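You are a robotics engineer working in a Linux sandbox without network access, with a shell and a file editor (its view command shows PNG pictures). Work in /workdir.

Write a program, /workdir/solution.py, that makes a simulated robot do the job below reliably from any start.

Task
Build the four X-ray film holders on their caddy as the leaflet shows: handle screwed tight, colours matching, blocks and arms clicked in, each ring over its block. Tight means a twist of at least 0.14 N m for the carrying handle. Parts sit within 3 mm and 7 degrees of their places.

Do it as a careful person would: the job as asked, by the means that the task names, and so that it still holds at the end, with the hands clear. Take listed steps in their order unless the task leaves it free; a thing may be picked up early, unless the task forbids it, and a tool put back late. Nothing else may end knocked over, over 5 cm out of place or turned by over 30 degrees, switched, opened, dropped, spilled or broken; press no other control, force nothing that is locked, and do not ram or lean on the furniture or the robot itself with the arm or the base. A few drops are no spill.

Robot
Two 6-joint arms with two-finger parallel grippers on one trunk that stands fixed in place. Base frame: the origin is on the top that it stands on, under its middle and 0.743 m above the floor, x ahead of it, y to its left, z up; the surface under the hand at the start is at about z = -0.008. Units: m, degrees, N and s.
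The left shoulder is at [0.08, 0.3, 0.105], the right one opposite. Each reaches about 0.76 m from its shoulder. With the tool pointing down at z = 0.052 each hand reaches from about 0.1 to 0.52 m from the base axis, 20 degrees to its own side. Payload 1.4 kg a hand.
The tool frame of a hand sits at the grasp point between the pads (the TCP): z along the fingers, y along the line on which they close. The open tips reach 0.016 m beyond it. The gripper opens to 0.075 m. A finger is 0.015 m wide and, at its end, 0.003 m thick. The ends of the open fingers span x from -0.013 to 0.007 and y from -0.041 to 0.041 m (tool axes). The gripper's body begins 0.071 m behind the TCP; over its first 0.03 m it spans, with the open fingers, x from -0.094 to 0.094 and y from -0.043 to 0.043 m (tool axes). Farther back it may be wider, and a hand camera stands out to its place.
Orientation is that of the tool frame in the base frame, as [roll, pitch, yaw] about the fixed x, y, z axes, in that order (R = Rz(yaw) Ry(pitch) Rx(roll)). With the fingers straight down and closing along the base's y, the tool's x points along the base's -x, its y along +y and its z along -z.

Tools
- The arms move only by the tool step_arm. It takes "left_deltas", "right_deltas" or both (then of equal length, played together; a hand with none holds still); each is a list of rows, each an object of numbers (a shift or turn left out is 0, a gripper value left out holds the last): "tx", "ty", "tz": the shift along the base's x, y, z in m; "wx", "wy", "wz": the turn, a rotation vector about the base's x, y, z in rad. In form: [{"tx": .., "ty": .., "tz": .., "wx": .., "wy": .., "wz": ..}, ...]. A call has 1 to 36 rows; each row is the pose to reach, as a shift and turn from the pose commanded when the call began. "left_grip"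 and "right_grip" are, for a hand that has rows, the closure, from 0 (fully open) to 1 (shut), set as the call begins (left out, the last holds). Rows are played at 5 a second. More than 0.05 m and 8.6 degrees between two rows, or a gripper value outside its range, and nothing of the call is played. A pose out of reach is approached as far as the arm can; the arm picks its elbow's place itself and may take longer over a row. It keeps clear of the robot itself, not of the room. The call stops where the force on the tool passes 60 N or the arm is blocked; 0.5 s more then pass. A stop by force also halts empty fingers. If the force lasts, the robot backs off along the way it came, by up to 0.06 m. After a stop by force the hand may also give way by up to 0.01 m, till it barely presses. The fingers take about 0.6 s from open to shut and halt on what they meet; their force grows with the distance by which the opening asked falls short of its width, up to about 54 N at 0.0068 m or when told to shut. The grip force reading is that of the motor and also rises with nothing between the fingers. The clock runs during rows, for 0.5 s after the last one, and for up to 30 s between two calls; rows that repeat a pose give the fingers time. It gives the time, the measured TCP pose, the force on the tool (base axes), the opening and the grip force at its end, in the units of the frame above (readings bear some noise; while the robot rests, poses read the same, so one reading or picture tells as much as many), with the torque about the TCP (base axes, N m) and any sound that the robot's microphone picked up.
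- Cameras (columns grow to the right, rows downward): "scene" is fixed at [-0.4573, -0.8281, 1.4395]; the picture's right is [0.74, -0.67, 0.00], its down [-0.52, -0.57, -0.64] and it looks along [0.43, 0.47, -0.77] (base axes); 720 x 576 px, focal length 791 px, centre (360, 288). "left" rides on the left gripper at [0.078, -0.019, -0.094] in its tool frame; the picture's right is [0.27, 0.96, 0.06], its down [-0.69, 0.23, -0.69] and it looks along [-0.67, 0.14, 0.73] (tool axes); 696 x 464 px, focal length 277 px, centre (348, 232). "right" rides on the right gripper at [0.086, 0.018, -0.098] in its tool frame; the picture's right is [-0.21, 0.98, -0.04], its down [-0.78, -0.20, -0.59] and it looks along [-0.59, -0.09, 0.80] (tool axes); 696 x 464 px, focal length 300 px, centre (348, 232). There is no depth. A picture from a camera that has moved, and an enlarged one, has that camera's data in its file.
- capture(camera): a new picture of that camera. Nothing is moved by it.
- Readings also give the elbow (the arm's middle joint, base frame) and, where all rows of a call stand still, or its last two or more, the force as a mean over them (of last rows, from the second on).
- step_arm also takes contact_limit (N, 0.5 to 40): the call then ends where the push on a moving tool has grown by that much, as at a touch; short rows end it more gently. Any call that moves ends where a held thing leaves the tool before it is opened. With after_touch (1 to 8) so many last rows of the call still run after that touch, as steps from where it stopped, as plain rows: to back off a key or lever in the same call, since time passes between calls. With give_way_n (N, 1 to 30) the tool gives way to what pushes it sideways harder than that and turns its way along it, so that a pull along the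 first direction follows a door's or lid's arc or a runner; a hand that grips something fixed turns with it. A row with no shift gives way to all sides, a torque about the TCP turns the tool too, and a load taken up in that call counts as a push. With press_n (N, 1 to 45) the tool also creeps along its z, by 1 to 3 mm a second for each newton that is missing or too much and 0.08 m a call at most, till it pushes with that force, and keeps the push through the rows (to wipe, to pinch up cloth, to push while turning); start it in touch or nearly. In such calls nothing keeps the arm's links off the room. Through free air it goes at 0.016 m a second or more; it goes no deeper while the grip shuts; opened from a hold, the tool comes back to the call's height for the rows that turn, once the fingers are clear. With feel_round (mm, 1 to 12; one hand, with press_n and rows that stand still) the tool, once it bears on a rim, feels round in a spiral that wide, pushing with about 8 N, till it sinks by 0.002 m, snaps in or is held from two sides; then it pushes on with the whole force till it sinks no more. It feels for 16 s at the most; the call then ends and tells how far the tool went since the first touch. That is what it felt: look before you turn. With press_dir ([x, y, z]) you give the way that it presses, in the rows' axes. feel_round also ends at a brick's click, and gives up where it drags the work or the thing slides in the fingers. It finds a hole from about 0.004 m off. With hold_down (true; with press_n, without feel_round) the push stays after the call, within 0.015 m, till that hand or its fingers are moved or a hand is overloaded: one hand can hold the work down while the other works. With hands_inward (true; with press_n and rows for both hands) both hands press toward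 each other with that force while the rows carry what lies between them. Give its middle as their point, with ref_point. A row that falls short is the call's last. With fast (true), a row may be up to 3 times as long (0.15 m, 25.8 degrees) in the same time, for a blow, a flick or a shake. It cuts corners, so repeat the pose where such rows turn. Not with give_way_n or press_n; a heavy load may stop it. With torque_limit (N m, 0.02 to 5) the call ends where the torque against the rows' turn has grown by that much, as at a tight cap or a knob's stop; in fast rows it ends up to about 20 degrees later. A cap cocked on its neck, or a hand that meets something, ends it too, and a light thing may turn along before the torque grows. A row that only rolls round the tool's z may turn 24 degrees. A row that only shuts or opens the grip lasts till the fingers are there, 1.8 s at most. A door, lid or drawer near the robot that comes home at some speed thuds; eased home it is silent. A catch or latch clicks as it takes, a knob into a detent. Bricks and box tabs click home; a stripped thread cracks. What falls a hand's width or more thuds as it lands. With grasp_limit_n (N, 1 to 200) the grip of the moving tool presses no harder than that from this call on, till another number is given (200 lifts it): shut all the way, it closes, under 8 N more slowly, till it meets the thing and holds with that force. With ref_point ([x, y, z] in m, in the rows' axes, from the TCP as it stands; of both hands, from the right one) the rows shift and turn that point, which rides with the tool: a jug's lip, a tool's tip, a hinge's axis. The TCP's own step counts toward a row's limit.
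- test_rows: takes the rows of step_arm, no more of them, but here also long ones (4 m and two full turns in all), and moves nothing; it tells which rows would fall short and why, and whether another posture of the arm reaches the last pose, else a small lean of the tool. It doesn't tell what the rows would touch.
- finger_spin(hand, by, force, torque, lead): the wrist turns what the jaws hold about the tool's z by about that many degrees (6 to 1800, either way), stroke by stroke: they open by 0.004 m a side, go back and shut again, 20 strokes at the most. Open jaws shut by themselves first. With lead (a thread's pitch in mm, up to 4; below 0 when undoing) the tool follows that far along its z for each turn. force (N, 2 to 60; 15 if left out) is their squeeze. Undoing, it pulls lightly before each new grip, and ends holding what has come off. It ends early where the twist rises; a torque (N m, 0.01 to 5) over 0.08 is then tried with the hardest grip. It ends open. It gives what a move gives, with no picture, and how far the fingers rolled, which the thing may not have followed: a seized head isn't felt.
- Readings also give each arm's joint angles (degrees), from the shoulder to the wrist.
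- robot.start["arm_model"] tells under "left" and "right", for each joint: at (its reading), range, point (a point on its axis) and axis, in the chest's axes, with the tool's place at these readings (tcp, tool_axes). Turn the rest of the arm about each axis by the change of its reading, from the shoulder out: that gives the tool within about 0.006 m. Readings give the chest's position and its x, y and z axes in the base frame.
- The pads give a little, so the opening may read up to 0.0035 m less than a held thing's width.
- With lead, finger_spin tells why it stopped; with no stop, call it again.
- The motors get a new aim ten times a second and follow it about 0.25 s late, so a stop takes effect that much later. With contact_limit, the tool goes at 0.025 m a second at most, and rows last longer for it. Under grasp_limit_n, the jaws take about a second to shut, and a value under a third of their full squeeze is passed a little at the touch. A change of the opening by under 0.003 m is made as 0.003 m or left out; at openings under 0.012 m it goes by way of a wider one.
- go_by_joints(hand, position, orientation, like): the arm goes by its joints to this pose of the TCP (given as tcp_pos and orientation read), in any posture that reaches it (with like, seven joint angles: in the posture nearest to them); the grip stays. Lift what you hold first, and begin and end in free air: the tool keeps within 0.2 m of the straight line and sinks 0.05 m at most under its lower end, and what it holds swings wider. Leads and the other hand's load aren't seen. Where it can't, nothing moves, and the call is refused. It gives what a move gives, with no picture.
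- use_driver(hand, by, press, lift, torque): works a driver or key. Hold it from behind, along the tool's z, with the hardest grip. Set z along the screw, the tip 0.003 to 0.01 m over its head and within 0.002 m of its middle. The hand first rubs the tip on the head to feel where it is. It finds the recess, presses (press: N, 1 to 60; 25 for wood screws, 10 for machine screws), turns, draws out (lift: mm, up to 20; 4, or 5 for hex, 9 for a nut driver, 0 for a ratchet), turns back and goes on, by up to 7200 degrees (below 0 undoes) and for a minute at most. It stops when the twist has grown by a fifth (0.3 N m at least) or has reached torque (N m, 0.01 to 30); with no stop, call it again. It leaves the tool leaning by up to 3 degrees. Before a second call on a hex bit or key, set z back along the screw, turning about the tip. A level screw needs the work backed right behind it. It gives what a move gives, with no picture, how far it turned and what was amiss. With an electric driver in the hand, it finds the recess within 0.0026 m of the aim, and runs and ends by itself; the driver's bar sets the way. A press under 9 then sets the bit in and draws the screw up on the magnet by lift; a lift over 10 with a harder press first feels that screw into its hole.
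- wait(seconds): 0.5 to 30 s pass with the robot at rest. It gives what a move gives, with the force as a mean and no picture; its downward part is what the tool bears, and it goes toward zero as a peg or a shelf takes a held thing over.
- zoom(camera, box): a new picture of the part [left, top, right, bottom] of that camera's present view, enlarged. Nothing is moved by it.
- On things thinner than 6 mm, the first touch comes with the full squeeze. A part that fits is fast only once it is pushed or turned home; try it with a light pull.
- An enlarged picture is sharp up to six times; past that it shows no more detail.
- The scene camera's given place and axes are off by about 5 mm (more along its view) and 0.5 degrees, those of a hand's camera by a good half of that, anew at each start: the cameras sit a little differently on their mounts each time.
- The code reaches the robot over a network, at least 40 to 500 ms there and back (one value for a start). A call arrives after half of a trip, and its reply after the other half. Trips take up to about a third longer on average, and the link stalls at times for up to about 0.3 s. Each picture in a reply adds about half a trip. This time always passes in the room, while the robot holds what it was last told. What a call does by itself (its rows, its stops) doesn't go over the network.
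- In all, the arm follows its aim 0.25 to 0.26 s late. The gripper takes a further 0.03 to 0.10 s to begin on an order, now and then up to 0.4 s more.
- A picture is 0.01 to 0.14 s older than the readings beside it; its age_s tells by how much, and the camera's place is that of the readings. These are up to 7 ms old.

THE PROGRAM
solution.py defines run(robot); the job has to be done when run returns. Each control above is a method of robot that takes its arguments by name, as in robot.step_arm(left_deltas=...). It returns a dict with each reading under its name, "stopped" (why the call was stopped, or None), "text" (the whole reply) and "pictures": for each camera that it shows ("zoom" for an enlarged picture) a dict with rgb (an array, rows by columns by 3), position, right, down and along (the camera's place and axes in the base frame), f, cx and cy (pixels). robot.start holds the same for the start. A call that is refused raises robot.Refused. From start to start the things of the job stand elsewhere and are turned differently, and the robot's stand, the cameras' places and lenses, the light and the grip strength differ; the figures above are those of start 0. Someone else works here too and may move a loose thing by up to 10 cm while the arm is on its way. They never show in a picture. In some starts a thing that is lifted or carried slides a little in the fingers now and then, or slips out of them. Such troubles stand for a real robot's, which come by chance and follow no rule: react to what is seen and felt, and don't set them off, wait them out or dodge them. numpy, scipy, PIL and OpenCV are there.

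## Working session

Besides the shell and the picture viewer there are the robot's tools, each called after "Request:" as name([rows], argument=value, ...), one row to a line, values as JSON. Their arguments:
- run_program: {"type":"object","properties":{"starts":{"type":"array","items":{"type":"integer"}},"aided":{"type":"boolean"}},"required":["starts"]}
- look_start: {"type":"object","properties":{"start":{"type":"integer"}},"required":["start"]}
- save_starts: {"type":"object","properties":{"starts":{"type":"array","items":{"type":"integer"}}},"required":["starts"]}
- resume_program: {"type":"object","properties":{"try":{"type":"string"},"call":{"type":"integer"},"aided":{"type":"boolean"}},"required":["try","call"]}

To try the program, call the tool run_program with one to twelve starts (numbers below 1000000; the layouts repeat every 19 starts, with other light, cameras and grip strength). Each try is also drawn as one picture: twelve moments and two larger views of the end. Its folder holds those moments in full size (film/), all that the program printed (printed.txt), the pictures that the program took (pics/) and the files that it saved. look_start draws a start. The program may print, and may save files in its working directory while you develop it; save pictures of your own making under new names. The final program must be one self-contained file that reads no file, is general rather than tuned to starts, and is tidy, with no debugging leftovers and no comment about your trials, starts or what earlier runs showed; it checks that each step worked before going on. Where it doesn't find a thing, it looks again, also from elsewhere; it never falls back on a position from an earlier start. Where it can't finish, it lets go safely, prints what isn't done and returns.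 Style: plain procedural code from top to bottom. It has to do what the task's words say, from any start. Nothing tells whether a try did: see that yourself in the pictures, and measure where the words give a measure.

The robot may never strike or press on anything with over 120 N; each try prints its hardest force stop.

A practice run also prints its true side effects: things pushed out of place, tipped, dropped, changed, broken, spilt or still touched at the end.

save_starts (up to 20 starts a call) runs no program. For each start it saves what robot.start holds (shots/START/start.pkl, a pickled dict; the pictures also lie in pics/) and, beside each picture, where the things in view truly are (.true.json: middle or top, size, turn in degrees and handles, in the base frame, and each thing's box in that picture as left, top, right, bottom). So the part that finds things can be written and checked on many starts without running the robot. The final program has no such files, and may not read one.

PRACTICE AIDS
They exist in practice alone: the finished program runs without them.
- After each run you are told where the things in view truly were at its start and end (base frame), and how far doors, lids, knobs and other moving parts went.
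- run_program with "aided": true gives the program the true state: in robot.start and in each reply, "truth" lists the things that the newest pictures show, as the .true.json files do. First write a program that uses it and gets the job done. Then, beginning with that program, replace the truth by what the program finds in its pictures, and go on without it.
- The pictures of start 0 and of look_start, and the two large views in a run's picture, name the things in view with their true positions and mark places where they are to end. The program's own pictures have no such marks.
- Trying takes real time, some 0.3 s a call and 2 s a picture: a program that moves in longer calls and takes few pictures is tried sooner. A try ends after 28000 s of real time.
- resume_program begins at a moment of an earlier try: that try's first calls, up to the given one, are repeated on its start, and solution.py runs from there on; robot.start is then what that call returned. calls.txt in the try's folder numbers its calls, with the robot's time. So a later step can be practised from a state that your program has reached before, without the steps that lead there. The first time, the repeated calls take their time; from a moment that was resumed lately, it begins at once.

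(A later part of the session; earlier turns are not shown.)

```bash
cd /workdir; md5sum solution.py; cp solution.py /tmp/final_048.py; sed -n 1,560p solution.py
```

```text
9c2db697716c53f3ae78020457954f9a  solution.py
"""Builds the four X-ray film holders on their caddy, in the order of the leaflet."""
import itertools
import re

import cv2
import numpy as np
from scipy.optimize import least_squares
from scipy.spatial import ConvexHull
from scipy.spatial.transform import Rotation

HANDS = ("left", "right")
OTHER = {"left": "right", "right": "left"}
ORDER = ("handle", "green block", "red block", "yellow block", "blue block", "yellow arm", "blue arm", "green arm", "red arm",
         "yellow ring", "blue ring", "green ring", "red ring")
MM = 0.001
DEG = np.pi / 180
X, Y, Z = np.eye(3)

DICE = np.random.default_rng(0)
S = {}          # state of the run: the robot, its last reply, both arms and the things seen


class Setback(Exception):
    """A step did not work; the part has to be looked for and tried anew."""


# ---------------------------------------------------------------- poses

def unit(v):
    return v / np.linalg.norm(v, axis=-1, keepdims=True)


def pose(p=(0, 0, 0), R=np.eye(3)):
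    p, R = np.asarray(p, float), np.asarray(R, float)
    T = np.zeros(np.broadcast_shapes(p.shape[:-1], R.shape[:-2]) + (4, 4))
    T[..., :3, :3], T[..., :3, 3], T[..., 3, 3] = R, p, 1
    return T


def turn(axis, angle):
    """Pose (or stack of poses) that turns about a unit axis through the origin."""
    a = np.asarray(angle, float)[..., None, None]
    K = np.zeros((4, 4))
    K[:3, :3] = [[0, -axis[2], axis[1]], [axis[2], 0, -axis[0]], [-axis[1], axis[0], 0]]
    return np.eye(4) + np.sin(a) * K + (1 - np.cos(a)) * (K @ K)


def inv(T):
    Rt = np.swapaxes(T[..., :3, :3], -1, -2)
    return pose(-(Rt @ T[..., :3, 3:])[..., 0], Rt)


def place(T, points):
    """Points given in the frame T, in the frame that T is given in."""
    points = np.asarray(points, float)
    if points.ndim == 1:
        return T[..., :3, :3] @ points + T[..., :3, 3]
    return points @ np.swapaxes(T[..., :3, :3], -1, -2) + T[..., None, :3, 3]


def nudged(T, d):
    """T shifted by d[:3] and turned about its own origin by the rotation vector d[3:]."""
    d = np.asarray(d, float)
    return pose(T[..., :3, 3] + d[..., :3], Rotation.from_rotvec(d[..., 3:]).as_matrix() @ T[..., :3, :3])


def offset(T, origin):
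    """The nudge that takes origin to T."""
    R = T[..., :3, :3] @ np.swapaxes(origin[..., :3, :3], -1, -2)
    w = Rotation.from_matrix(R.reshape(-1, 3, 3)).as_rotvec().reshape(R.shape[:-1])
    return np.concatenate([T[..., :3, 3] - origin[..., :3, 3], w], -1)


def raised(T, height):
    return pose(np.multiply.outer(height, Z)) @ T


def norm(v):
    return np.linalg.norm(v, axis=-1)


# ---------------------------------------------------------------- kinematics

SHOULDER_OUT, UPPER_ARM, FOREARM, WRIST_LINK = 0.02, 0.264, (0.245, 0, 0.06), 0.074
WRIST_IN_TOOL = np.array([-0.044, 0, -0.1663])
HAND_MIDDLE = np.array([-0.04, 0, -0.11])
LINKS = [pose(p) for p in ((0, 0, 0), (SHOULDER_OUT, 0, 0), (0, 0, UPPER_ARM), FOREARM,
                           (WRIST_LINK, 0, 0), (0, 0, 0))]
AXES = (Z, Y, Y, Y, Z, X)
FLANGE = turn(Y, 90 * DEG) @ pose(-WRIST_IN_TOOL)
WEIGHT_PLAY = np.array([0, 0, 0, 0.1, 0.17, 0]) * DEG
BACKLASH = np.array([0.14, 0.03, 0, 0.01, 0.04, 0.02]) * DEG
DRIFT_DAMPING, MOST_DRIFT = 0.02, 0.15
STIFFNESS = np.array([80, 80, 80, 10, 10, 10])       # N m per radian
USED_JOINTS = [0, 1, 3, 4, 5, 6]


def angles_of(hand, degrees):
    """Joint readings as right-handed angles about AXES."""
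    s = -1 if hand == "left" else 1
    used = np.asarray(degrees, float)[..., USED_JOINTS]
    return (used - [0, 0, 90, 0, 90, 0]) * [s, 1, 1, 1, -s, s] * DEG


def link_frames(hand, q):
    """The frames of the six links and of the tool."""
    frames, T = [], S[hand]["base"]
    for i in range(6):
        T = T @ LINKS[i] @ turn(AXES[i], q[..., i])
        frames.append(T)
    return frames + [T @ FLANGE]


def forward(hand, q):
    return link_frames(hand, q)[-1]


def inverse(hand, T):
    """Elbow-up joint angles for tool poses; NaN where the arm is too short."""
    T = inv(S[hand]["base"]) @ T
    w = place(T, WRIST_IN_TOOL)
    q1 = np.arctan2(w[..., 1], w[..., 0])
    R = (turn(Z, -q1) @ T @ inv(FLANGE))[..., :3, :3]
    pitch = np.arctan2(-R[..., 2, 0], R[..., 0, 0])
    pitch = np.where(pitch < -2, pitch + 2 * np.pi, pitch)
    q5 = np.arcsin(np.clip(R[..., 1, 0], -1, 1))
    q6 = np.arctan2(-R[..., 1, 2], R[..., 1, 1])
    r = np.hypot(w[..., 0], w[..., 1]) - SHOULDER_OUT - WRIST_LINK * np.cos(pitch)
    z = w[..., 2] + WRIST_LINK * np.sin(pitch)
    fore, kink = norm(FOREARM), np.arctan2(FOREARM[0], FOREARM[2])
    cosine = (r * r + z * z - UPPER_ARM ** 2 - fore ** 2) / (2 * UPPER_ARM * fore)
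    bend = np.arccos(np.where(np.abs(cosine) < 1, cosine, np.nan))
    q2 = np.arctan2(r, z) - np.arctan2(fore * np.sin(bend), UPPER_ARM + fore * np.cos(bend))
    q3 = bend - kink
    return np.stack([q1, q2, q3, pitch - q2 - q3, q5, q6], -1)


def twists(frames, point):
    """How a point of the tool shifts and turns with each joint."""
    at = place(frames[-1], point)
    axes = [F[..., :3, :3] @ a for F, a in zip(frames, AXES)]
    return np.stack([np.concatenate([np.cross(a, at - F[..., :3, 3]), a], -1) for F, a in zip(frames, axes)], -1)


def jacobian(hand, q):
    return twists(link_frames(hand, q), np.zeros(3))


def strain(hand, q, force, point):
    """How far the command has to lie from a posture for a point of the tool to push down with a force."""
    return -force * twists(link_frames(hand, q), point)[..., 2, :] / STIFFNESS


def pose_as_read(hand, motors):
    """The tool's pose as the robot itself reckons it."""
    return S[hand]["nominal base"] @ inv(S[hand]["base"]) @ forward(hand, motors)


def read_joints(hand, reply):
    """The motors' angles, sharpened with the finer reading of the tool's position."""
    q = angles_of(hand, reply[hand + "_joint angles"])
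    R = Rotation.from_euler("xyz", reply[hand + "_orientation"], degrees=True).as_matrix()
    weight = np.repeat([0.1 * DEG / (0.1 * MM), 1], 3)
    A = jacobian(hand, q) * weight[:, None]
    b = offset(pose(reply[hand + "_tcp_pos"], R), pose_as_read(hand, q)) * weight
    return q + np.linalg.solve(A.T @ A + np.eye(6), A.T @ b)


def slip(hand, motors):
    """How far the joints differ from their motors: by offsets, by give and play under weight, and by the tool's drift."""
    arm, frames = S[hand], link_frames(hand, motors)
    levers, J = twists(frames, HAND_MIDDLE)[..., 2, :], twists(frames, np.zeros(3))
    Jt = np.swapaxes(J, -1, -2)
    drift = np.linalg.solve(Jt @ J + DRIFT_DAMPING ** 2 * np.eye(6), Jt[..., :3] @ arm["drift"][:, None])[..., 0]
    drift /= np.maximum(np.abs(drift).max(-1, keepdims=True) / MOST_DRIFT, 1)
    return arm["offsets"] + arm["give"] * levers - WEIGHT_PLAY * np.tanh(levers / 0.01) + drift


def motors_for(hand, q, rounds=6):
    """The motors' angles that give a posture."""
    motors = q - S[hand]["offsets"]
    for _ in range(rounds):
        motors = q - slip(hand, motors)
    return motors


def joint_room(hand, q):
    """How far the motors are from their ends; negative where a posture can't be taken."""
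    low, high = S[hand]["limits"]
    motors = motors_for(hand, q, 0)
    close = np.abs(np.minimum(motors - low, high - motors).min(-1)) < 2 * MOST_DRIFT
    motors[close] = motors_for(hand, q[close], 1)
    return np.nan_to_num(np.minimum(motors - low, high - motors).min(-1), nan=-1.0)


# ---------------------------------------------------------------- shapes

def box(xs, ys, zs, radius=0.0):
    """Corner points of a box, with its edges rounded by the radius."""
    corners = np.array(list(itertools.product(xs, ys, zs)), float)
    inward = np.sign(corners.mean(0) - corners) * radius * (2 - np.sqrt(2))
    return np.unique(np.concatenate([corners + inward * (1 - axis) for axis in (X, Y, Z)]), axis=0)


def lathe(profile, sides=24):
    """Points of a body of revolution about z, from (radius, z) pairs."""
    a = np.arange(sides) * 2 * np.pi / sides
    return np.concatenate([np.c_[r * np.cos(a), r * np.sin(a), np.full(sides, z)] for r, z in profile])


def shape(solids, scale, spacing=1.2 * MM):
    """A body made of convex solids, each (tone, points in mm): its faces and points along its edges."""
    planes, samples = [], []
    for index, (_, points) in enumerate(solids):
        hull = ConvexHull(np.asarray(points, float))
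        faces = hull.equations
        planes.append(faces[np.unique(faces.round(5) + 0.0, axis=0, return_index=True)[1]] * [1, 1, 1, scale * MM])
        for i, k in np.ndindex(hull.neighbors.shape):
            j = hull.neighbors[i, k]
            if i < j and faces[i, :3] @ faces[j, :3] < 0.9999:
                a, b = hull.points[np.delete(hull.simplices[i], k)] * scale * MM
                count = int(np.clip(round(norm(b - a) / spacing), 1, 40))
                samples += [np.r_[a + (b - a) * (n + 0.5) / count, unit(b - a), faces[i, :3], faces[j, :3], index]
                            for n in range(count)]
    samples = np.array(samples)
    corners = [np.asarray(points, float) * scale * MM for _, points in solids]
    low, high = np.array([c.min(0) for c in corners]), np.array([c.max(0) for c in corners])
    middle = (low.min(0) + high.max(0)) / 2
    return dict(tones=np.array([tone for tone, _ in solids]), corners=corners, points=np.concatenate(corners),
                planes=np.concatenate(planes), first=np.cumsum([0] + [len(p) for p in planes[:-1]]),
                at=samples[:, :3], along=samples[:, 3:6], normals=samples[:, 6:12].reshape(-1, 2, 3),
                owner=samples[:, 12].astype(int), low=low, high=high, middle=middle,
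                radius=norm(np.concatenate(corners) - middle).max())


def ray_entry(body, eye, targets, swell=0.0):
    """Where the rays from eye (0) to targets (1) enter each solid of the body; inf where they miss it."""
    normals = body["planes"][:, :3]
    height = normals @ eye + body["planes"][:, 3] - swell
    rate = (targets - eye) @ normals.T
    t = -height / np.where(np.abs(rate) < 1e-12, 1e-12, rate)
    enter = np.maximum.reduceat(np.where(rate <= -1e-12, t, 0), body["first"], axis=1)
    leave = np.minimum.reduceat(np.where(rate > -1e-12, t, np.inf), body["first"], axis=1)
    return np.where(enter < leave, enter, np.inf)


# ---------------------------------------------------------------- the kit and the robot, in mm

BLOCK_FOOT = {"green": (42, 34), "red": (36, 46), "yellow": (32, 42), "blue": (40, 26)}
CORNER = {"green": (-1, -1), "red": (-1, 1), "yellow": (1, -1), "blue": (1, 1)}
POCKET_AT = np.array([47.0, 55.0])
POST_OUT, POST_TOP, CRANK, COLLAR_TOP, ROD_TOP, PEG = 9.0, 32.0, 38.0, 50.0, 95.0, 13.0
CADDY_THICK, BOARD_THICK, STAND_HIGH, STUD_HIGH = 15.0, 8.0, 15.0, 11.0
BOARD_AT = (0.0, -28.0)
STANDS_AT = ((30.3, 212.3), (100.3, 212.3), (45.3, -281.5), (110.3, -281.5))
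PIN_AT = (60.5, 151.5)
# Sections of a finger: z, back and front x, inner and outer y counted from the jaw's face.
FINGER = np.array([(12.8, -4.3, 7.2, -0.7, 1.9), (-12.9, -26.8, 7.1, -0.2, 6.5), (-37.1, -45.4, 7.2, 1.5, 16.5),
                   (-49.1, -62, 7.2, 1.6, 21.5)])


def block_solids(colour):
    x, y = np.array(BLOCK_FOOT[colour]) / 2
    return [(colour, box((-x, x), (-y, y), (0, 4))),
            (colour, box((POST_OUT - 6.5, POST_OUT + 6.5), (-10, 10), (1, POST_TOP - 0.4), 0.4))]


def square(x, half, zs, radius=0.0):
    return box((x - half, x + half), (-half, half), zs, radius)


def arm_solids(colour):
    return [(colour, box((-7, 7), (-8, 8), (0, 16), 1.8)),
            (colour, square(CRANK, 5.5, (COLLAR_TOP - 5, COLLAR_TOP), 1.2)),
            ("steel", box((6, CRANK), (-2.5, 2.5), (0, 5))),
            ("steel", np.r_[square(CRANK, 2.5, (0, ROD_TOP - 4)), square(CRANK, 1.15, (ROD_TOP,))]),
            ("steel", np.r_[square(0, 2.5, (1, 2.5 - PEG)), square(0, 1.2, (-PEG,))])]


def ring_solids(colour):
    middle, angles = -POST_OUT - CRANK, np.linspace(0, 2 * np.pi, 33)
    wall = [[(middle + r * np.cos(a), r * np.sin(a), z) for r in (28, 34) for a in pair for z in (0, 5)]
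            for pair in zip(angles, angles[1:])]
    return [(colour, points) for points in [square(0, 6.9, (0, 13.7)), box((middle + 32, -6), (-6, 6), (0, 5))] + wall]


def handle_solids():
    return [("steel", lathe([(11, 0), (11, 3.5), (7.5, 9.4)], 96)), ("steel", lathe([(5.2, 8), (5.2, 116)])),
            ("dark", lathe([(12, 115.5), (14, 117.5), (14, 130), (12, 132)]))]


def caddy_solids():
    arc = np.linspace(0, np.pi / 2, 4)
    plate = [(sx * (70 + r * np.cos(a)), sy * (85 + r * np.sin(a)), z) for sx, sy in CORNER.values() for a in arc
             for r, z in ((18.5, 0), (20, -1.5), (20, -11), (18.5, -12.5))]
    solids = [("white", plate), ("steel", lathe([(3, 0), (3, STUD_HIGH - 1), (2.5, STUD_HIGH)], 12))]
    rim = [(0, 0), (2.8, 0), (2.8, 4.8), (1.4, 4.8), (0, 1.1)]
    for colour, corner in CORNER.items():
        y, x = np.array(BLOCK_FOOT[colour]) / 2 + 0.6
        middle = np.r_[POCKET_AT * corner, 0]
        for side in (1, -1):
            solids.append((colour, middle + [(end * (x + 2.8), side * (y + u), z) for u, z in rim for end in (1, -1)]))
            solids.append((colour, middle + [(side * (x + u), end * y, z) for u, z in rim for end in (1, -1)]))
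    return solids


def stand_solids():
    return [("white", box((-14, 52), (-12, 12), (-STAND_HIGH, 0))), ("steel", square(0, 2.9, (-0.01, 0.01)))]


def finger_solids(opening):
    sections = [[box((back, front), (side * (opening / 2 + inner), side * (opening / 2 + outer)), (z,))
                 for z, back, front, inner, outer in FINGER] for side in (1, -1)]
    return ([("dark", np.r_[a, b]) for finger in sections for a, b in zip(finger, finger[1:])]
            + [("unseen", box((-95, 9), (side * opening / 2, side * (opening / 2 + 29)), (-70, -47))) for side in (1, -1)]
            + [("unseen", box((-93, 12), (-48, 48), (-90, -59)))])


def bulk(*boxes):
    """A body that only matters as something in the way."""
    return shape([("unseen", box(*b)) for b in boxes], 1.0, 1.0)


LINK_BULK = {1: bulk(((-40, 40), (-45, 45), (-40, 304))), 2: bulk(((-40, 280), (-38, 38), (20, 100))),
             3: bulk(((-35, 110), (-40, 40), (-35, 95))),
             6: bulk(((-95, 12), (-66, 66), (-90, 12)), ((-76, -12), (-32, 32), (-195, -90)),
                     ((-12, 104), (-35, 35), (-128, -78)))}


def beads(first, last, count):
    """A row of balls: x, y, z, radius."""
    return np.linspace(first, last, count) * MM


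LINK_BALLS = {1: beads((0, 0, 170, 40), (0, 0, 264, 50), 3), 2: beads((20, 0, 55, 42), (245, 0, 60, 42), 7),
              3: np.r_[beads((74, 0, 0, 36), (74, 0, 62, 38), 3), beads((30, 0, 45, 40), (30, 0, 45, 40), 1)]}


def hand_balls(hand, opening):
    """Balls that fill the gripper and its camera, in the tool's frame."""
    rows = []
    for z, count in ((10, 3), (5, 3), (0, 4), (-6, 4), (-13, 4), (-21, 4), (-31, 4), (-42, 4)):
        back, front, inner, outer = (np.interp(-z, -FINGER[:, 0], column) for column in FINGER[:, 1:].T)
        y, r = opening / MM / 2 + (inner + outer) / 2, (outer - inner) / 2
        rows += [beads((back + r, side * y, z, r), (front - 0.8 * r, side * y, z, r), count) for side in (1, -1)]
    for side in (1, -1):
        y = side * (opening / MM / 2 + 13)
        rows += [beads((-82, y, -59, 12), (-3, y, -57, 12), 6), beads((-77, side * 29, -73, 16), (-8, side * 29, -73, 16), 4)]
    lens = S[hand]["mount"][:3, 3] / MM - 9 * S[hand]["mount"][:3, 2]
    rows += [beads((-77, 0, -74, 16), (-8, 0, -74, 16), 4), beads((-44, 0, -100, 32), (-44, 0, -166, 34), 3),
             beads((-5, 0, -120, 14), (*lens[:2] - [8, 0], -118, 12), 6), beads((*lens, 18), (*lens, 18), 1)]
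    return np.concatenate(rows)


def body_balls(body):
    """Balls along the edges of a body's solids."""
    rows = []
    for low, high in zip(body["low"], body["high"]):
        r = min((high - low).min() / 2, 5 * MM)
        counts = np.where(high - low < 12 * MM, 1, np.ceil((high - low - 2 * r) / (9 * MM)) + 1).astype(int)
        grid = [np.linspace(a + r, b - r, n) if n > 1 else [(a + b) / 2] for a, b, n in zip(low, high, counts)]
        r = max([r] + list((high - low)[counts == 1] / 2))
        rows += [(*p, r) for p in itertools.product(*grid)]
    return np.array(rows)


# ---------------------------------------------------------------- pictures

HUES = {"red": 0, "yellow": 48, "green": 130, "blue": 218}


def prepared(shot, camera):
    """A picture with its camera's pose, brightness and colour coordinates."""
    rgb = cv2.GaussianBlur(shot["rgb"].astype(np.float32), (0, 0), 0.9)
    few = rgb[::6, ::6].reshape(-1, 3)
    plain = few[np.ptp(few, axis=1) < 0.35 * few.max(1)]
    if len(plain) > 100:
        rgb *= (plain.mean() / plain.mean(0)) ** 0.7
    r, g, b = cv2.split(rgb)
    layers = cv2.merge([r - (g + b) / 2, (g - b) * 0.866, np.maximum(np.maximum(r, g), b), (r + g + b) / 3])
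    return dict(layers=layers, camera=camera, f=shot["f"], centre=np.array([shot["cx"], shot["cy"]]) - 0.5,
                size=np.array(rgb.shape[1::-1]))


def colour_of(layers, hue):
    """Chroma along a hue, and the saturation of that hue alone."""
    c, s = np.cos(hue * DEG), np.sin(hue * DEG)
    chroma = layers[..., 0] * c + layers[..., 1] * s
    astray = np.abs(layers[..., 1] * c - layers[..., 0] * s)
    pure = chroma - 2.5 * np.maximum(astray - 0.3 * chroma, 0)
    return chroma, np.maximum(pure, 0) / (layers[..., 2] + 8)


def project(picture, points):
    """Pixels and depths of points."""
    local = place(inv(picture["camera"]), points)
    depth = np.maximum(local[..., 2], 1e-4)
    return local[..., :2] / depth[..., None] * picture["f"] + picture["centre"], depth


def in_frame(picture, pixels, border=0):
    return ((pixels >= border) & (pixels <= picture["size"] - 1 - border)).all(-1)


def sight_line(picture, pixels):
    flat = (np.asarray(pixels, float) - picture["centre"]) / picture["f"]
    return unit(np.concatenate([flat, np.ones_like(flat[..., :1])], -1)) @ picture["camera"][:3, :3].T


def sample(image, pixels):
    pixels = pixels.astype(np.float32)
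    return cv2.remap(image, pixels[..., 0], pixels[..., 1], cv2.INTER_LINEAR, borderMode=cv2.BORDER_REPLICATE)


def hidden(eye, points, screens, tones=None):
    """Which points lie behind one of the screens (body, pose, swell), or before one of their own tone."""
    covered = np.zeros(len(points), bool)
    rays = points - eye
    reach = norm(rays)
    for body, T, swell in screens:
        aside = norm(np.cross(rays, place(T, body["middle"]) - eye)) / reach
        near = np.flatnonzero(~covered & (aside < body["radius"] + 2 * swell))
        if len(near):
            back = inv(T)
            entry = ray_entry(body, place(back, eye), place(back, points[near]), swell)
            blocked = entry < (1 - (1.5 * MM + swell) / reach[near])[:, None]
            if tones is not None:
                blocked |= np.isfinite(entry) & (tones[near, None] == body["tones"])
            covered[near] = blocked.any(1)
    return covered


def outline(picture, body, T, screens, most=500):
    """The body's edge points that the picture shows: indices, outward directions, which are creases."""
    eye = picture["camera"][:3, 3]
    rays = unit(body["at"] - place(inv(T), eye))
    facing = -np.einsum("nkc,nc->nk", body["normals"], rays)
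    tones = body["tones"][body["owner"]]
    sharp = np.einsum("nc,nc->n", body["normals"][:, 0], body["normals"][:, 1]) < 0.3
    crease = (facing.min(1) > 0.15) & sharp & (tones == "steel")
    # Seen at a flat angle, the top of a ring mirrors the room and loses its colour.
    mirroring = ((body["normals"] @ T[2, :3] > 0.7) & (facing > 0) & (facing < 0.33)).any(1) & body.get("is ring", False)
    index = np.flatnonzero(((facing[:, 0] * facing[:, 1] < 0) | crease) & (tones != "unseen") & ~mirroring)
    index = index[in_frame(picture, project(picture, place(T, body["at"][index]))[0], 3)]
    index = index[::len(index) // most + 1]
    outward = unit(np.cross(body["along"][index], rays[index]))
    outward *= np.where(np.einsum("nc,nc->n", outward, body["normals"][index].sum(1)) < 0, -1, 1)[:, None]
    two_pixels = np.clip(2 * norm(T[:3, 3] - eye) / picture["f"], 0.4 * MM, 1.5 * MM)
    beside = place(T, body["at"][index] + two_pixels * outward)
    seen = ~hidden(eye, beside, [(body, T, 0.0)] + screens, np.where(crease[index], "", tones[index]))
    return index[seen], outward[seen], crease[index[seen]]


def edge_strengths(layers, hue, white):
    """Along strips that run out of a body, the slope of its colour or brightness, and how much that is like its edge."""
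    chroma, purity = colour_of(layers, hue)
    inner, outer = purity[:, :-6], purity[:, 6:]
    change = layers[:, 2:-4] - layers[:, 4:-2]
    dimming = np.maximum(change[..., 3], 0)
    glare = np.clip((layers[:, :-6, 3] - 185) / 35, 0, 1) * dimming * (outer < 0.12)
    fading = np.maximum(chroma[:, 2:-4] - chroma[:, 4:-2], 0) + 0.5 * glare
    border = np.clip((inner - 1.3 * outer - 0.02) / 0.15, 0, 1) * np.clip((inner - 0.08) / 0.14, 0, 1)
    by_colour = np.maximum(border * fading / (fading + 6), 0.6 * glare ** 2 / (glare ** 2 + 150))
    contrast = np.where(white, dimming, norm(change * [0.5, 0.5, 0, 1]))
    return np.where(hue >= 0, [fading, by_colour], [contrast, contrast ** 2 / (contrast ** 2 + 25)])


def edge_profiles(picture, body, T, screens, reach, coloured_only=False):
    """Along the normal of each visible edge point, how much the picture looks like that edge."""
    index, outward, crease = outline(picture, body, T, screens)
    tones = body["tones"][body["owner"][index]]
    hue = np.array([HUES.get(tone, -1) for tone in tones], float)
    if coloured_only and (hue >= 0).sum() > 12:
        index, outward, crease, tones, hue = (a[hue >= 0] for a in (index, outward, crease, tones, hue))
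    if len(index) < 6:
        return None
    points = body["at"][index]
    pixels, depth = project(picture, place(T, points))
    tangent = project(picture, place(T, points + 1e-4 * body["along"][index]))[0] - pixels
    normal = unit(tangent[:, ::-1] * [1, -1] + 1e-12)
    away = project(picture, place(T, points + 1e-4 * outward))[0] - pixels
    normal *= np.where((normal * away).sum(1) < 0, -1, 1)[:, None]
    grain = np.median(depth) / picture["f"]
    half = int(np.clip(reach / grain, 3, 70))
    steps = np.arange(-half - 3, half + 4)
    strip = pixels[:, None] + steps[:, None] * normal[:, None]
    sideways = normal[:, None, ::-1] * [1.5, -1.5]
    layers = sum(sample(picture["layers"], strip + k * sideways) for k in (-1, 0, 1)) / 3
    slope, strength = edge_strengths(layers, hue[:, None], tones[:, None] == "white")
    before, here, after = slope[:, :-2], slope[:, 1:-1], slope[:, 2:]
    peak = (here >= before) & (here > after)
    where = steps[4:-4] + 0.5 * (after - before) / np.where(peak, 2 * here - before - after, np.inf)
    return dict(picture=picture, points=points, pixels=pixels, normal=normal, where=where, grain=grain, half=half,
                strength=strength[:, 1:-1] * peak, tones=tones, crease=crease, owner=body["owner"][index])


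def edge_errors(edges, T, width):
    """Each edge point's distance in pixels from its likeliest edge, its weight, and its slopes by a nudge."""
    picture = edges["picture"]
    points = place(T, edges["points"])
    pixels, depth = project(picture, points)
    gaps = edges["where"] - ((pixels - edges["pixels"]) * edges["normal"]).sum(1)[:, None]
    merit = edges["strength"] / (1 + (gaps / width) ** 2) ** 2
    best = (np.arange(len(gaps)), merit.argmax(1))
    lean = -((pixels - picture["centre"]) * edges["normal"]).sum(1)
    slope = np.c_[edges["normal"] * picture["f"], lean] / depth[:, None] @ picture["camera"][:3, :3].T
    return gaps[best], merit[best], np.c_[slope, np.cross(points - T[:3, 3], slope)]


def fit(views, body, T, reach, doubt, prior=None):
    """Moves a body until its edges lie on those in the views, each a picture and its screens.

    doubt gives how far the pose may lie from the prior, as six nudges. Returns the pose, the
    share of the outline that was found, and the information that the pictures hold on the pose."""
    prior = T if prior is None else prior
    stiffness = np.diag(1 / np.asarray(doubt, float) ** 2)
    reaches = [reach]
    while reaches[-1] > 1.0 * MM:
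        reaches.append(reaches[-1] * 0.6)
    for reach in reaches + [reaches[-1]]:
        found = [edge_profiles(picture, body, T, screens, reach, reach > 2.5 * MM) for picture, screens in views]
        found = [edges for edges in found if edges]
        if not found:
            return T, 0.0, np.zeros((6, 6))
        for narrowing in (1.0, 0.7, 0.5, 0.35):
            information, pull = np.zeros((6, 6)), np.zeros(6)
            for edges in found:
                width = max(edges["half"] * narrowing, 1.3)
                gap, weight, slope = edge_errors(edges, T, width)
                weight = weight / (1.5 + 0.5 * width) ** 2
                information += slope.T @ (slope * weight[:, None])
                pull += slope.T @ (gap * weight)
            T = nudged(T, np.linalg.solve(information + stiffness, pull - stiffness @ offset(T, prior)))
    hits = []
    for edges in found:
        gap, weight, _ = edge_errors(edges, T, max(2.0, 0.5 * MM / edges["grain"]))
        hits.append(weight[~edges["crease"]] > 0.15)
    return T, np.concatenate(hits).mean(), information


# ---------------------------------------------------------------- the room

FAR = 30 * MM           # gaps are not told apart beyond this
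TRAVEL_GAP = 10 * MM


def add_thing(name, body, T, **facts):
    S["things"][name] = dict(name=name, body=body, T=T, **facts)
    return S["things"][name]


def arm_bulk(hand, q=None):
    frames = link_frames(hand, S[hand]["q"] if q is None else q)
    return [(body, frames[k]) for k, body in LINK_BULK.items()]


def standing(skip=()):
    """Body and pose of everything whose place is known."""
    return [(t["body"], t["T"]) for t in S["things"].values() if t["T"] is not None and t["name"] not in skip]
```

```bash
cd /workdir; sed -n 561,1090p solution.py
```

```text
def gaps_to(obstacles, centres, radii):
    """The least gap between each set of balls and the obstacles."""
    least = np.full(len(centres), FAR)
    flat, radii = centres.reshape(-1, 3), np.broadcast_to(radii, centres.shape[:2]).ravel()
    order = np.argsort(flat[:, 2] - radii)
    flat, radii, owner = flat[order], radii[order], order // centres.shape[1]
    bottoms = flat[:, 2] - radii
    for body, T in obstacles:
        count = np.searchsorted(bottoms, place(T, body["points"])[:, 2].max() + FAR)
        apart = flat[:count] - place(T, body["middle"])
        near = np.flatnonzero(np.einsum("nc,nc->n", apart, apart) < (body["radius"] + radii[:count] + FAR) ** 2)
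        if len(near):
            local = place(inv(T), flat[near]).astype(np.float32)
            gap = np.full(len(near), np.inf)
            for low, high in zip(body["low"].astype(np.float32), body["high"].astype(np.float32)):
                out = np.maximum(low - local, local - high)
                beyond = np.maximum(out, 0)
                deepest = np.maximum(np.maximum(out[:, 0], out[:, 1]), out[:, 2])
                gap = np.minimum(gap, np.sqrt(np.einsum("nc,nc->n", beyond, beyond)) + np.minimum(deepest, 0))
            np.minimum.at(least, owner[near], gap - radii[near])
    return least


def tool_balls(hand, opening, load=None):
    """The hand's balls, the larger the farther they lie from the fingertips, and those of a load (body, pose)."""
    balls = hand_balls(hand, opening)
    balls[:, 3] += 0.03 * norm(balls[:, :3] - 0.01 * Z)
    if load is not None:
        carried = body_balls(load[0])
        balls = np.r_[balls, np.c_[place(load[1], carried[:, :3]), carried[:, 3] + 5 * MM]]
    return balls


def clearance(hand, q, balls, obstacles):
    """For each posture, the least gap between the arm and the obstacles or its own upper arm."""
    if len(q) > 500:
        return np.concatenate([clearance(hand, q[i:i + 500], balls, obstacles) for i in range(0, len(q), 500)])
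    frames = link_frames(hand, q)
    parts = [(k, b + [0, 0, 0, 8 * MM]) for k, b in LINK_BALLS.items()] + [(6, balls)]
    centres = np.concatenate([place(frames[k], b[:, :3]) for k, b in parts], 1)
    gaps = gaps_to(obstacles, centres, np.concatenate([b[:, 3] for _, b in parts]))
    by_arm = place(inv(frames[1]) @ frames[6], balls[:, :3])
    by_arm[..., 2] -= np.clip(by_arm[..., 2], 0, UPPER_ARM)
    return np.minimum(gaps, (norm(by_arm) - balls[:, 3]).min(-1, initial=1) - 0.039)


def postures(hand, T):
    """Joint angles for tool poses, and how much room each leaves to the joints' ends and to a straight elbow."""
    q = inverse(hand, T)
    return q, joint_room(hand, q)


def effort(a, b):
    """About the seconds that a move between two postures takes."""
    return norm((a - b) * [2.2, 2.0, 1.6, 1.4, 1.4, 1.3])


def floor_under(points, skip=()):
    """The height of the table, the board or the caddy under each point."""
    height = np.full(len(points), -1.0)
    for name in {"table", "board", "caddy"} - set(skip):
        body, T = S["things"][name]["body"], S["things"][name]["T"]
        local = place(inv(T), points)[:, :2]
        over = ((local > body["low"][0, :2]) & (local < body["high"][0, :2])).all(1)
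        height = np.where(over, np.maximum(height, T[2, 3]), height)
    return height


def route(hand, goal, balls, obstacles):
    """Postures to pass on a clear way to the goal, or None."""
    start = S[hand]["q"]
    ends = np.minimum(clearance(hand, np.array([start, goal]), balls, obstacles) - 1.5 * MM, TRAVEL_GAP)

    def clear(a, b):
        a, b = np.broadcast_arrays(np.atleast_2d(a), np.atleast_2d(b))
        good = np.ones(len(a), bool)
        for spacing in (0.5, 0.07):
            legs = [np.linspace(a[i], b[i], int(effort(a[i], b[i]) / spacing) + 3)[1:-1] for i in np.flatnonzero(good)]
            if legs:
                q, leg = np.concatenate(legs), np.repeat(np.flatnonzero(good), [len(l) for l in legs])
                need = np.minimum(ends[0] + 0.02 * effort(q, start), ends[1] + 0.02 * effort(q, goal))
                good[leg[clearance(hand, q, balls, obstacles) < np.minimum(need, TRAVEL_GAP + 4 * MM)]] = False
        return good

    if clear(start, goal)[0]:
        return [goal]
    trees = [[[start]], [[goal]]]
    for spread in (0.15, 0.3, 0.15, 0.5, 0.3, 0.7):
        for tree, other in (trees, trees[::-1]):
            stems = [tree[i] for i in DICE.integers(len(tree), size=60)]
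            roots = np.array([stem[-1] for stem in stems])
            lifted = inverse(hand, raised(forward(hand, roots), DICE.uniform(0.01, 0.1, 60)))
            lifted = np.where(np.isnan(lifted).any(1, keepdims=True), roots - [0, 0.1, 0.1, 0.15, 0, 0], lifted)
            pull = DICE.uniform(-0.5, 0.8, (60, 1)).clip(0) * (other[0][0] - roots)
            tips = lifted + pull + spread * DICE.uniform(0, 1, (60, 1)) * DICE.normal([0, -0.5, -0.5, -0.5, 0, 0], 1, (60, 6))
            usable = np.flatnonzero(joint_room(hand, tips) > 0)[:30]
            tree += [stems[i] + [tips[i]] for i in usable[clear(roots[usable], tips[usable])]]
        ways = [a + b[::-1] for a in trees[0] for b in trees[1]]
        joints = [(a[-1], b[-1]) for a in trees[0] for b in trees[1]]
        lengths = np.array([effort(np.array(w[1:]), np.array(w[:-1])).sum() + 0.2 * len(w) for w in ways])
        order = np.argsort(lengths * DICE.uniform(1, 1 + spread, len(ways)))
        for batch in (order[:12], order[12:60]):
            if len(batch):
                open_ways = batch[clear(*np.array([joints[i] for i in batch]).swapaxes(0, 1))]
                if len(open_ways):
                    return ways[min(open_ways, key=lambda i: lengths[i])][1:]
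    return None


# ---------------------------------------------------------------- moving

SHUT, FULL_OPENING = 0.1 * MM, 75 * MM


def listen(reply):
    S["clicked"] |= any(word in (reply.get("heard") or "") for word in ("snap", "click"))
    return reply


def read_arms(reply):
    S["reply"] = listen(reply)
    for hand in HANDS:
        arm = S[hand]
        arm["motors"] = read_joints(hand, reply)
        arm["q"] = arm["motors"] + slip(hand, arm["motors"]) - BACKLASH * arm["heading"]
        arm["opening"] = reply[hand + "_opening"]


def tool_pose(hand):
    return forward(hand, S[hand]["q"])


def hold_still(hand):
    """Sets the command to where the arm is. Rows count from the command, so it has to be known."""
    arm, reply = S[hand], S["reply"]
    try:
        held = S["robot"].go_by_joints(hand=hand, position=reply[hand + "_tcp_pos"],
                                       orientation=reply[hand + "_orientation"], like=reply[hand + "_joint angles"])
    except S["robot"].Refused:
        arm["adrift"] = True
        return
    arm.update(command=arm["motors"], adrift=bool(held["stopped"]))
    read_arms(held)


def play(hand, path, opening=None, **options):
    """Plays postures as rows. Tells whether they were played to their end."""
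    arm = S[hand]
    path = np.r_[[arm["command"]], np.clip(motors_for(hand, np.array(path)), *arm["ends"])]
    moves = offset(pose_as_read(hand, path[1:]), pose_as_read(hand, path[:-1]))
    splits = np.maximum(norm(moves[:, :3]) / 0.045, norm(moves[:, 3:]) / (8.2 * DEG)).astype(int)
    path = np.concatenate([np.linspace(a, b, n + 2 + (n > 1))[1:] for a, b, n in zip(path, path[1:], splits)])
    if opening is not None:
        options[hand + "_grip"] = float(np.clip(1 - opening / FULL_OPENING, 0, 1))
    for first in range(0, len(path), 36):
        piece = path[first:first + 36]
        rows = offset(pose_as_read(hand, piece), pose_as_read(hand, arm["command"]))
        for step in np.diff(np.r_[[arm["command"]], piece], axis=0):
            arm["heading"] = np.clip(arm["heading"] + step / (0.5 * DEG), -1, 1)
        options[hand + "_deltas"] = [dict(zip(("tx", "ty", "tz", "wx", "wy", "wz"), row)) for row in rows.tolist()]
        try:
            read_arms(S["robot"].step_arm(**options))
        except S["robot"].Refused as refusal:
            print("Refused:", refusal)
            return False
        short = re.search(r"out of reach.*\(row (\d+)", S["reply"]["text"])
        arm["command"] = piece[int(short[1]) - 1 if short else -1]
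        if S["reply"]["stopped"]:
            for either in HANDS:
                S[either].update(command=S[either]["motors"], adrift=True)
        if S["reply"]["stopped"] or short:
            hold_still(hand)
            return False
    return True


def commanded(hand):
    return S[hand]["command"] + slip(hand, S[hand]["command"])


def paced(hand, corners, step):
    """Postures along a way from the commanded one, slowing toward each corner."""
    path, a = [], commanded(hand)
    for b in corners:
        fine = np.linspace(a, b, 41)
        T = forward(hand, fine)
        moves = offset(T[1:], T[:-1])
        load = np.maximum(norm(moves[:, :3]) / step, norm(moves[:, 3:]) / (8 * DEG))
        load = np.r_[0, np.cumsum(np.maximum(load, np.abs(b - a).max() / 40 / (10 * DEG)))]
        marks = np.linspace(0, load[-1], int(load[-1]) + 2)[1:]
        marks = np.r_[0.4 * marks[0], marks[:-1], marks[-1] - 0.3 * marks[0], marks[-1]]
        path += [a + (b - a) * share for share in np.interp(marks, load, np.linspace(0, 1, 41))]
        a = b
    return path


def play_in_air(hand, path, opening=None):
    """Plays postures on which the arm is to touch nothing, so that the joints keep close behind their commands."""
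    played = play(hand, path, opening)
    behind = (S[hand]["command"] - S[hand]["motors"]) / DEG
    if S[hand]["adrift"] or np.abs(behind).max() > 4 or behind[1] + behind[2] > 3.4:
        played &= S[hand]["adrift"]
        S[hand]["command"] = S[hand]["motors"]
        hold_still(hand)
    if not played:
        raise Setback("the %s arm did not get where it was sent" % hand)


def moving_balls(hand, opening=None):
    held = S[hand]["held"]
    return tool_balls(hand, S[hand]["opening"] if opening is None else opening, held and (held["body"], held["in_hand"]))


def in_the_way(hand, skip=(), other_posture=None):
    return standing(skip) + arm_bulk(OTHER[hand], other_posture)


def way_out(T):
    """The direction in which the fingers leave a grasp: upward, along the pads."""
    return unit(Z - T[..., :3, 1] * T[..., 2:3, 1] * 0.999)


def back_off(hand, balls, least=0.0):
    """Lifts a hand, as far as it can, by the least height or until the balls on it have room. Tells whether they have."""
    T, heights = tool_pose(hand), np.arange(0, least + 5 * MM if least else 0.105, 6 * MM)
    q, room = postures(hand, pose(np.outer(heights, Z if S[hand]["held"] else way_out(T))) @ T)
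    passing, gaps = (clearance(hand, np.nan_to_num(q), b, in_the_way(hand)) for b in (moving_balls(hand), balls))
    open_way = ((room > -DEG) & (passing > min(passing[0] - 3 * MM, 0))).cumprod()
    best = np.argmax(open_way + (heights if least else np.minimum(gaps, TRAVEL_GAP) - 0.03 * heights))
    if best:
        play(hand, q[:best + 1])
    return gaps[best] > 3 * MM


def travel(hand, goal, opening=None):
    """Goes to a posture through free air, and sets the fingers on the way."""
    openings = [None] if opening is None else np.linspace(S[hand]["opening"], opening, 3)
    balls = np.concatenate([moving_balls(hand, between) for between in openings])
    cramped = not back_off(hand, balls) and opening is not None
    corners = None if cramped else route(hand, goal, balls, in_the_way(hand))
    if corners is None and effort(goal, resting_posture(hand)) > 0:
        park(hand)
        corners = route(hand, goal, balls, in_the_way(hand))
    if corners is None:
        raise Setback("no clear way for the %s arm" % hand)
    play_in_air(hand, paced(hand, corners, 0.035), opening)


def resting_posture(hand):
    return np.array([0.3 * np.sign(S[hand]["base"][1, 3]), -0.15, -0.15, 1.1, 0, 0])


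def park(hand):
    if effort(S[hand]["q"], resting_posture(hand)) > 0.4:
        travel(hand, resting_posture(hand))


# ---------------------------------------------------------------- looking

def camera_pose(shot):
    axes = np.array([shot["right"], shot["down"], shot["along"]]).T
    return pose(shot["position"], Rotation.from_matrix(axes).as_matrix())


def lens(hand, q=None):
    """The hand camera's wide view, without a picture."""
    return dict(S[hand]["lens"], camera=forward(hand, S[hand]["q"] if q is None else q) @ S[hand]["mount"])


def photograph(hand, points=None, margin=0.0):
    """A picture from a hand camera, enlarged round the points if some are given."""
    view, enlargement = lens(hand), 1
    if points is not None:
        pixels, depth = project(view, points)
        rim = margin * view["f"] / np.median(depth)
        low, high = np.clip([pixels.min(0) - rim, pixels.max(0) + rim], 0, view["size"])
        enlargement = min((view["size"] / (high - low + 1)).min(), 6)
    if enlargement < 1.15:
        return prepared(listen(S["robot"].capture(camera=hand))["pictures"][hand], view["camera"])
    span = view["size"] / enlargement
    corner = np.clip((low + high - span) / 2, 0, view["size"] - span)
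    frame = [int(round(v)) for v in np.r_[corner, corner + span]]
    return prepared(listen(S["robot"].zoom(camera=hand, box=frame))["pictures"]["zoom"], view["camera"])


def screens_standing(skip=()):
    return [(body, T, 1.5 * MM) for body, T in standing(tuple(skip) + ("table", "board", "unknown", "leaflet"))]


def screens_for(hand, skip=(), q=None):
    """Everything that may hide a thing from a hand's camera."""
    frames = link_frames(hand, S[hand]["q"] if q is None else q)
    screens = screens_standing(skip)
    screens += [(body, T, 0.0) for body, T in arm_bulk(OTHER[hand]) + [(LINK_BULK[1], frames[1])]]
    screens.append((shape(finger_solids(S[hand]["opening"] / MM), 1.0, 1.0), frames[6], 1.2 * MM))
    held = S[hand]["held"]
    if held and held["name"] not in skip:
        screens.append((held["body"], frames[6] @ held["in_hand"], 1.0 * MM))
    return screens


def viewpoints(hand, target, distances, slopes, count=4000):
    """Reachable postures whose camera has the target in the free half of its picture."""
    view = dict(S[hand]["lens"], camera=pose())
    rays = sight_line(view, DICE.uniform([0.35, 0.18], [0.65, 0.32], (count, 2)) * view["size"])
    aim = Rotation.from_rotvec(unit(np.cross(rays, Z)) * np.arccos(rays[:, 2:])).as_matrix()
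    heading, roll = DICE.uniform(-np.pi, np.pi, (2, count))
    cameras = (pose(target) @ turn(Z, heading) @ turn(Y, (90 + DICE.uniform(*slopes, count)) * DEG)
               @ turn(Z, roll) @ pose(-DICE.uniform(*distances, (count, 1)) * Z, aim))
    q, room = postures(hand, cameras @ inv(S[hand]["mount"]))
    return q[room > 3 * DEG]


def take_turn(hand):
    park(OTHER[hand])


def go_to_first(hand, candidates):
    """Goes to the first of the postures that has room round it and a way to it."""
    roomy = candidates[clearance(hand, candidates, moving_balls(hand), in_the_way(hand)) > TRAVEL_GAP]
    for q in roomy[:4]:
        try:
            travel(hand, q)
            return True
        except Setback as setback:
            print(setback)
    return False


def go_and_see(hand, points, distances, slopes, views=(), skip=()):
    """Goes to the handiest place with a free view of the points, from another side than the earlier views."""
    take_turn(hand)
    points = points[::len(points) // 40 + 1]
    target = (points.min(0) + points.max(0)) / 2
    q = viewpoints(hand, target, distances, slopes)
    q = q[clearance(hand, q, moving_balls(hand), in_the_way(hand)) > TRAVEL_GAP][:150]
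    eyes, screens = lens(hand, q)["camera"][:, :3, 3], screens_standing(skip)
    cost = effort(q, S[hand]["q"]) + [10 * hidden(eye, points, screens).mean() for eye in eyes]
    for picture, _ in views:
        cost += 6 * (unit(eyes - target) @ unit(picture["camera"][:3, 3] - target) > 0.85)
    return go_to_first(hand, q[np.argsort(cost)])


def nearer_hand(point):
    return min(HANDS, key=lambda hand: norm(point - S[hand]["base"][:3, 3]))


def colour_mask(picture, colour):
    purity = colour_of(picture["layers"], HUES[colour])[1]
    return (purity > np.clip(np.percentile(purity[::8, ::8], 80) + 0.14, 0.2, 0.34)).astype(np.uint8)


def coloured_points(body, count):
    """Points on a body's coloured solids, and their colours."""
    index = np.flatnonzero(np.isin(body["tones"][body["owner"]], list(HUES)))
    index = np.random.default_rng(0).permutation(index)[:count]
    return body["at"][index], body["tones"][body["owner"][index]]


def distances_from(mask):
    return cv2.distanceTransform(1 - mask, cv2.DIST_L2, 3)


def off_colour(picture, distances, points, colours, T, limit):
    """For each pose, how far the points lie from patches of their colours, on average."""
    pixels, depth = project(picture, place(T, points))
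    inside = in_frame(picture, pixels)
    column, row = np.clip(pixels + 0.5, 0, picture["size"] - 1).astype(int).transpose(2, 0, 1)
    far = np.zeros(depth.shape)
    for colour, image in distances.items():
        far[:, colours == colour] = image[row[:, colours == colour], column[:, colours == colour]]
    return np.where(inside, np.minimum(far * depth / picture["f"], limit), 0.7 * limit).mean(1)


def annealed(cost, T, spread, rounds=8):
    """The pose of least cost near T, by ever narrower random tries."""
    for k in range(rounds):
        tries = np.r_[[T], nudged(T, DICE.normal(size=(400, 6)) * spread * 0.68 ** k)]
        T = tries[cost(tries).argmin()]
    return T


def search_caddy(picture, T, span, swing):
    """The pose within span and swing of T that puts the caddy's pockets on their colours."""
    points, colours = coloured_points(S["things"]["caddy"]["body"], 64)
    distances = {colour: distances_from(colour_mask(picture, colour)) for colour in HUES}
    steps = np.arange(-span, span + MM, 0.012)
    grid = np.array(list(itertools.product(steps, steps, [0], [0], [0], np.arange(-swing, swing + DEG, 10 * DEG))))
    tries = nudged(T, grid)
    T = tries[off_colour(picture, distances, points, colours, tries, 0.025).argmin()]
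    return annealed(lambda tries: off_colour(picture, distances, points, colours, tries, 0.012), T,
                    [0.008, 0.008, 0.01, 0.03, 0.03, 0.06])


# ---------------------------------------------------------------- calibration

# Rows: drift of the tool and tilt of the arm's foot, nudge of the camera, joint offsets, joint give per metre of lever.
ARM_USUAL = np.array([[0, 0, 0, 0, -0.85 * DEG, 0], [0] * 6, [0, 0, 0.5 * DEG, 0, 0, 0],
                      np.array([0, -1.6, 0.2, -3, -3, 0]) * DEG])
ARM_DOUBT = np.array([[2 * MM, 1.5 * MM, 1.5 * MM, 0.3 * DEG, 0.5 * DEG, 0], [2 * MM, 2 * MM, 4 * MM] + [0.3 * DEG] * 3,
                      np.array([0.6, 0.4, 0.5, 2.5, 1.2, 2]) * DEG, np.array([0, 0.5, 0.8, 1.1, 2, 0.5]) * DEG])
USUAL_SCALE, SCALE_DOUBT = 0.97, 0.04


def whitening(information, shift, swing):
    """The matrix that turns a pose's error into independent errors of size one."""
    spread = np.linalg.inv(information + np.eye(6)) + np.diag(np.repeat([shift, swing], 3) ** 2)
    return np.linalg.inv(np.linalg.cholesky(spread))


def set_arm_errors(hand, values):
    """Sets the arm's model from errors counted in units of their doubt. The drift counts from the first posture."""
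    whole, camera, offsets, give = ARM_USUAL + ARM_DOUBT * values.reshape(4, 6)
    arm, first = S[hand], S[hand]["first motors"]
    arm.update(base=nudged(arm["nominal base"], np.r_[0, 0, 0, whole[3:]]), mount=nudged(arm["nominal mount"], camera),
               offsets=offsets, give=give, drift=np.zeros(3))
    arm["drift"] = whole[:3] + (pose_as_read(hand, first) - forward(hand, first + slip(hand, first)))[:3, 3]


def set_up_arm(hand, start):
    """Reads the arm's build, and finds its fingers in the first picture."""
    model, shot = start["arm_model"][hand], start["pictures"][hand]
    foot = pose(np.add(start["chest position"], [*model["point"][0][:2], model["point"][1][2]]))
    limits = np.sort(angles_of(hand, np.array(model["range"]).T), 0)
    useful = np.array([[-125, -180, -62, -180, -75, -180], [125, 180, 180, 180, 75, 180]]) * DEG
    S[hand] = {"nominal base": foot, "base": foot, "limits": np.clip(limits, *useful), "held": None,
               "ends": limits + [[0.3 * DEG], [-0.3 * DEG]], "heading": np.zeros(6), "adrift": True}
    motors = read_joints(hand, start)
    picture = prepared(shot, inv(pose_as_read(hand, motors)) @ camera_pose(shot))
    fingers = shape(finger_solids(start[hand + "_opening"] / MM), 1.0)
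    fits = [fit([(picture, [])], fingers, pose(shift * MM), 5 * MM, [3 * MM] * 3 + [0.003] * 3, pose())
            for shift in np.array([(0, 0, 0), (3, 0, 3), (-3, 0, -3), (0, 4, 0), (0, -4, 0)])]
    T, share, information = max(fits, key=lambda found: found[1])
    S[hand].update({"nominal mount": picture["camera"], "command": motors, "first motors": motors,
                    "lens": {key: picture[key] for key in ("f", "centre", "size")},
                    "fingers seen": (inv(picture["camera"]) @ T, whitening(information * (share > 0.85), 0.4 * MM, 0.1))})
    set_arm_errors(hand, np.zeros(24))


def sighting(hand, picture, T, information):
    arm = S[hand]
    return dict(hand=hand, motors=arm["motors"] - BACKLASH * arm["heading"], scale=S["scale"],
                seen=inv(picture["camera"]) @ T, weights=whitening(information, 0.35 * MM, 0.07 * DEG))


def calibrate(sightings, caddy):
    """Sets both arms' errors so that all sightings agree. Returns the caddy's pose, the kit's scale and the worst misfit."""
    def caddy_and_scale(values):
        return nudged(caddy, np.r_[values[48:51], 0, 0, values[51]]), USUAL_SCALE + SCALE_DOUBT * values[52]

    def misfits(values):
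        T, scale = caddy_and_scale(values)
        rows = [values]
        for hand, errors in zip(HANDS, values[:48].reshape(2, 24)):
            set_arm_errors(hand, errors)
            seen, weights = S[hand]["fingers seen"]
            rows.append(weights @ offset(S[hand]["mount"] @ seen, pose()))
            own = [s for s in sightings if s["hand"] == hand]
            if own:
                motors, seen, weights, scales = (np.array([s[k] for s in own]) for k in ("motors", "seen", "weights", "scale"))
                seen[:, :3, 3] *= scale / scales[:, None]
                found = forward(hand, motors + slip(hand, motors)) @ S[hand]["mount"] @ seen
                rows.append(np.einsum("nij,nj->ni", weights, offset(found, T)).ravel())
        return np.concatenate(rows)

    values = least_squares(misfits, np.zeros(53), method="lm", xtol=1e-5).x
    worst = np.abs(misfits(values)).max()
    return (*caddy_and_scale(values), worst)


# ---------------------------------------------------------------- finding the parts

LOOSE_DOUBT = [10 * MM] * 3 + [0.25] * 3


def resting_turns(body):
    """The ways in which a body can lie on a flat top, and how far it can be tipped from each without falling over."""
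    weights = [ConvexHull(c).volume * (3 if tone == "steel" else 1) for c, tone in zip(body["corners"], body["tones"])]
    points = body["points"] - np.average([c.mean(0) for c in body["corners"]], axis=0, weights=weights)
    turns, sways = [], []
    for face in ConvexHull(points).equations:
        R = pose(R=Rotation.align_vectors([-Z], [face[:3]])[0].as_matrix())
        feet = place(R, points[points @ face[:3] + face[3] > -0.2 * MM])
        sway = np.arctan(ConvexHull(feet[:, :2], qhull_options="QJ").equations[:, 2].max() / face[3])
        if sway > 2 * DEG and all(R[2] @ other[2] < 0.99 for other in turns):
            turns.append(R)
            sways.append(sway)
    return np.array(turns), np.array(sways)


def spun(turns, step):
    return (turn(Z, np.arange(0, 360, step) * DEG)[:, None] @ turns).reshape(-1, 4, 4)


def any_turn(part):
    return np.r_[part["turns"], pose(R=Rotation.from_quat(DICE.normal(size=(4000, 4))).as_matrix())]


def unexplained(picture, colour):
    """The pixels of a colour that no known thing accounts for."""
    mask = colour_mask(picture, colour)
    known = np.zeros_like(mask)
    for body, T in standing() + [(h["body"], tool_pose(k) @ h["in_hand"]) for k in HANDS for h in [S[k]["held"]] if h]:
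        for corners in (c for c, tone in zip(body["corners"], body["tones"]) if tone == colour):
            pixels, depth = project(picture, place(T, corners))
            if depth.min() > 0.02:
                hull = cv2.convexHull(pixels.round().astype(np.int32))
                cv2.fillConvexPoly(known, hull, 1)
                cv2.polylines(known, [hull], True, 1, int(3 + 4 * MM * picture["f"] / depth.min()))
    return mask & (1 - known)


def patches(mask):
    contours = cv2.findContours(mask, cv2.RETR_CCOMP, cv2.CHAIN_APPROX_NONE)
    return [c[:, 0].astype(float) for c, family in zip(contours[0], contours[1][0] if contours[0] else [])
            if family[3] < 0 and cv2.contourArea(c) > 30]


def landmark(mask, contour, part):
    """The pixel in the middle of a patch, or of the hole in it, and the part's points that surround that middle."""
    corners = part["body"]["corners"]
    holes = patches(cv2.fillPoly(np.zeros_like(mask), [contour.astype(np.int32)], 1) & (1 - mask))
    holes = [hole for hole in holes if len(hole) > 0.3 * len(contour)]
    if part["kind"] == "ring" and holes:
        contour, corners = max(holes, key=len), corners[2:]
    return (contour.min(0) + contour.max(0)) / 2, corners[0] if part["kind"] == "arm" else np.concatenate(corners)


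def guesses(picture, mask, contour, part, turns, count=8):
```

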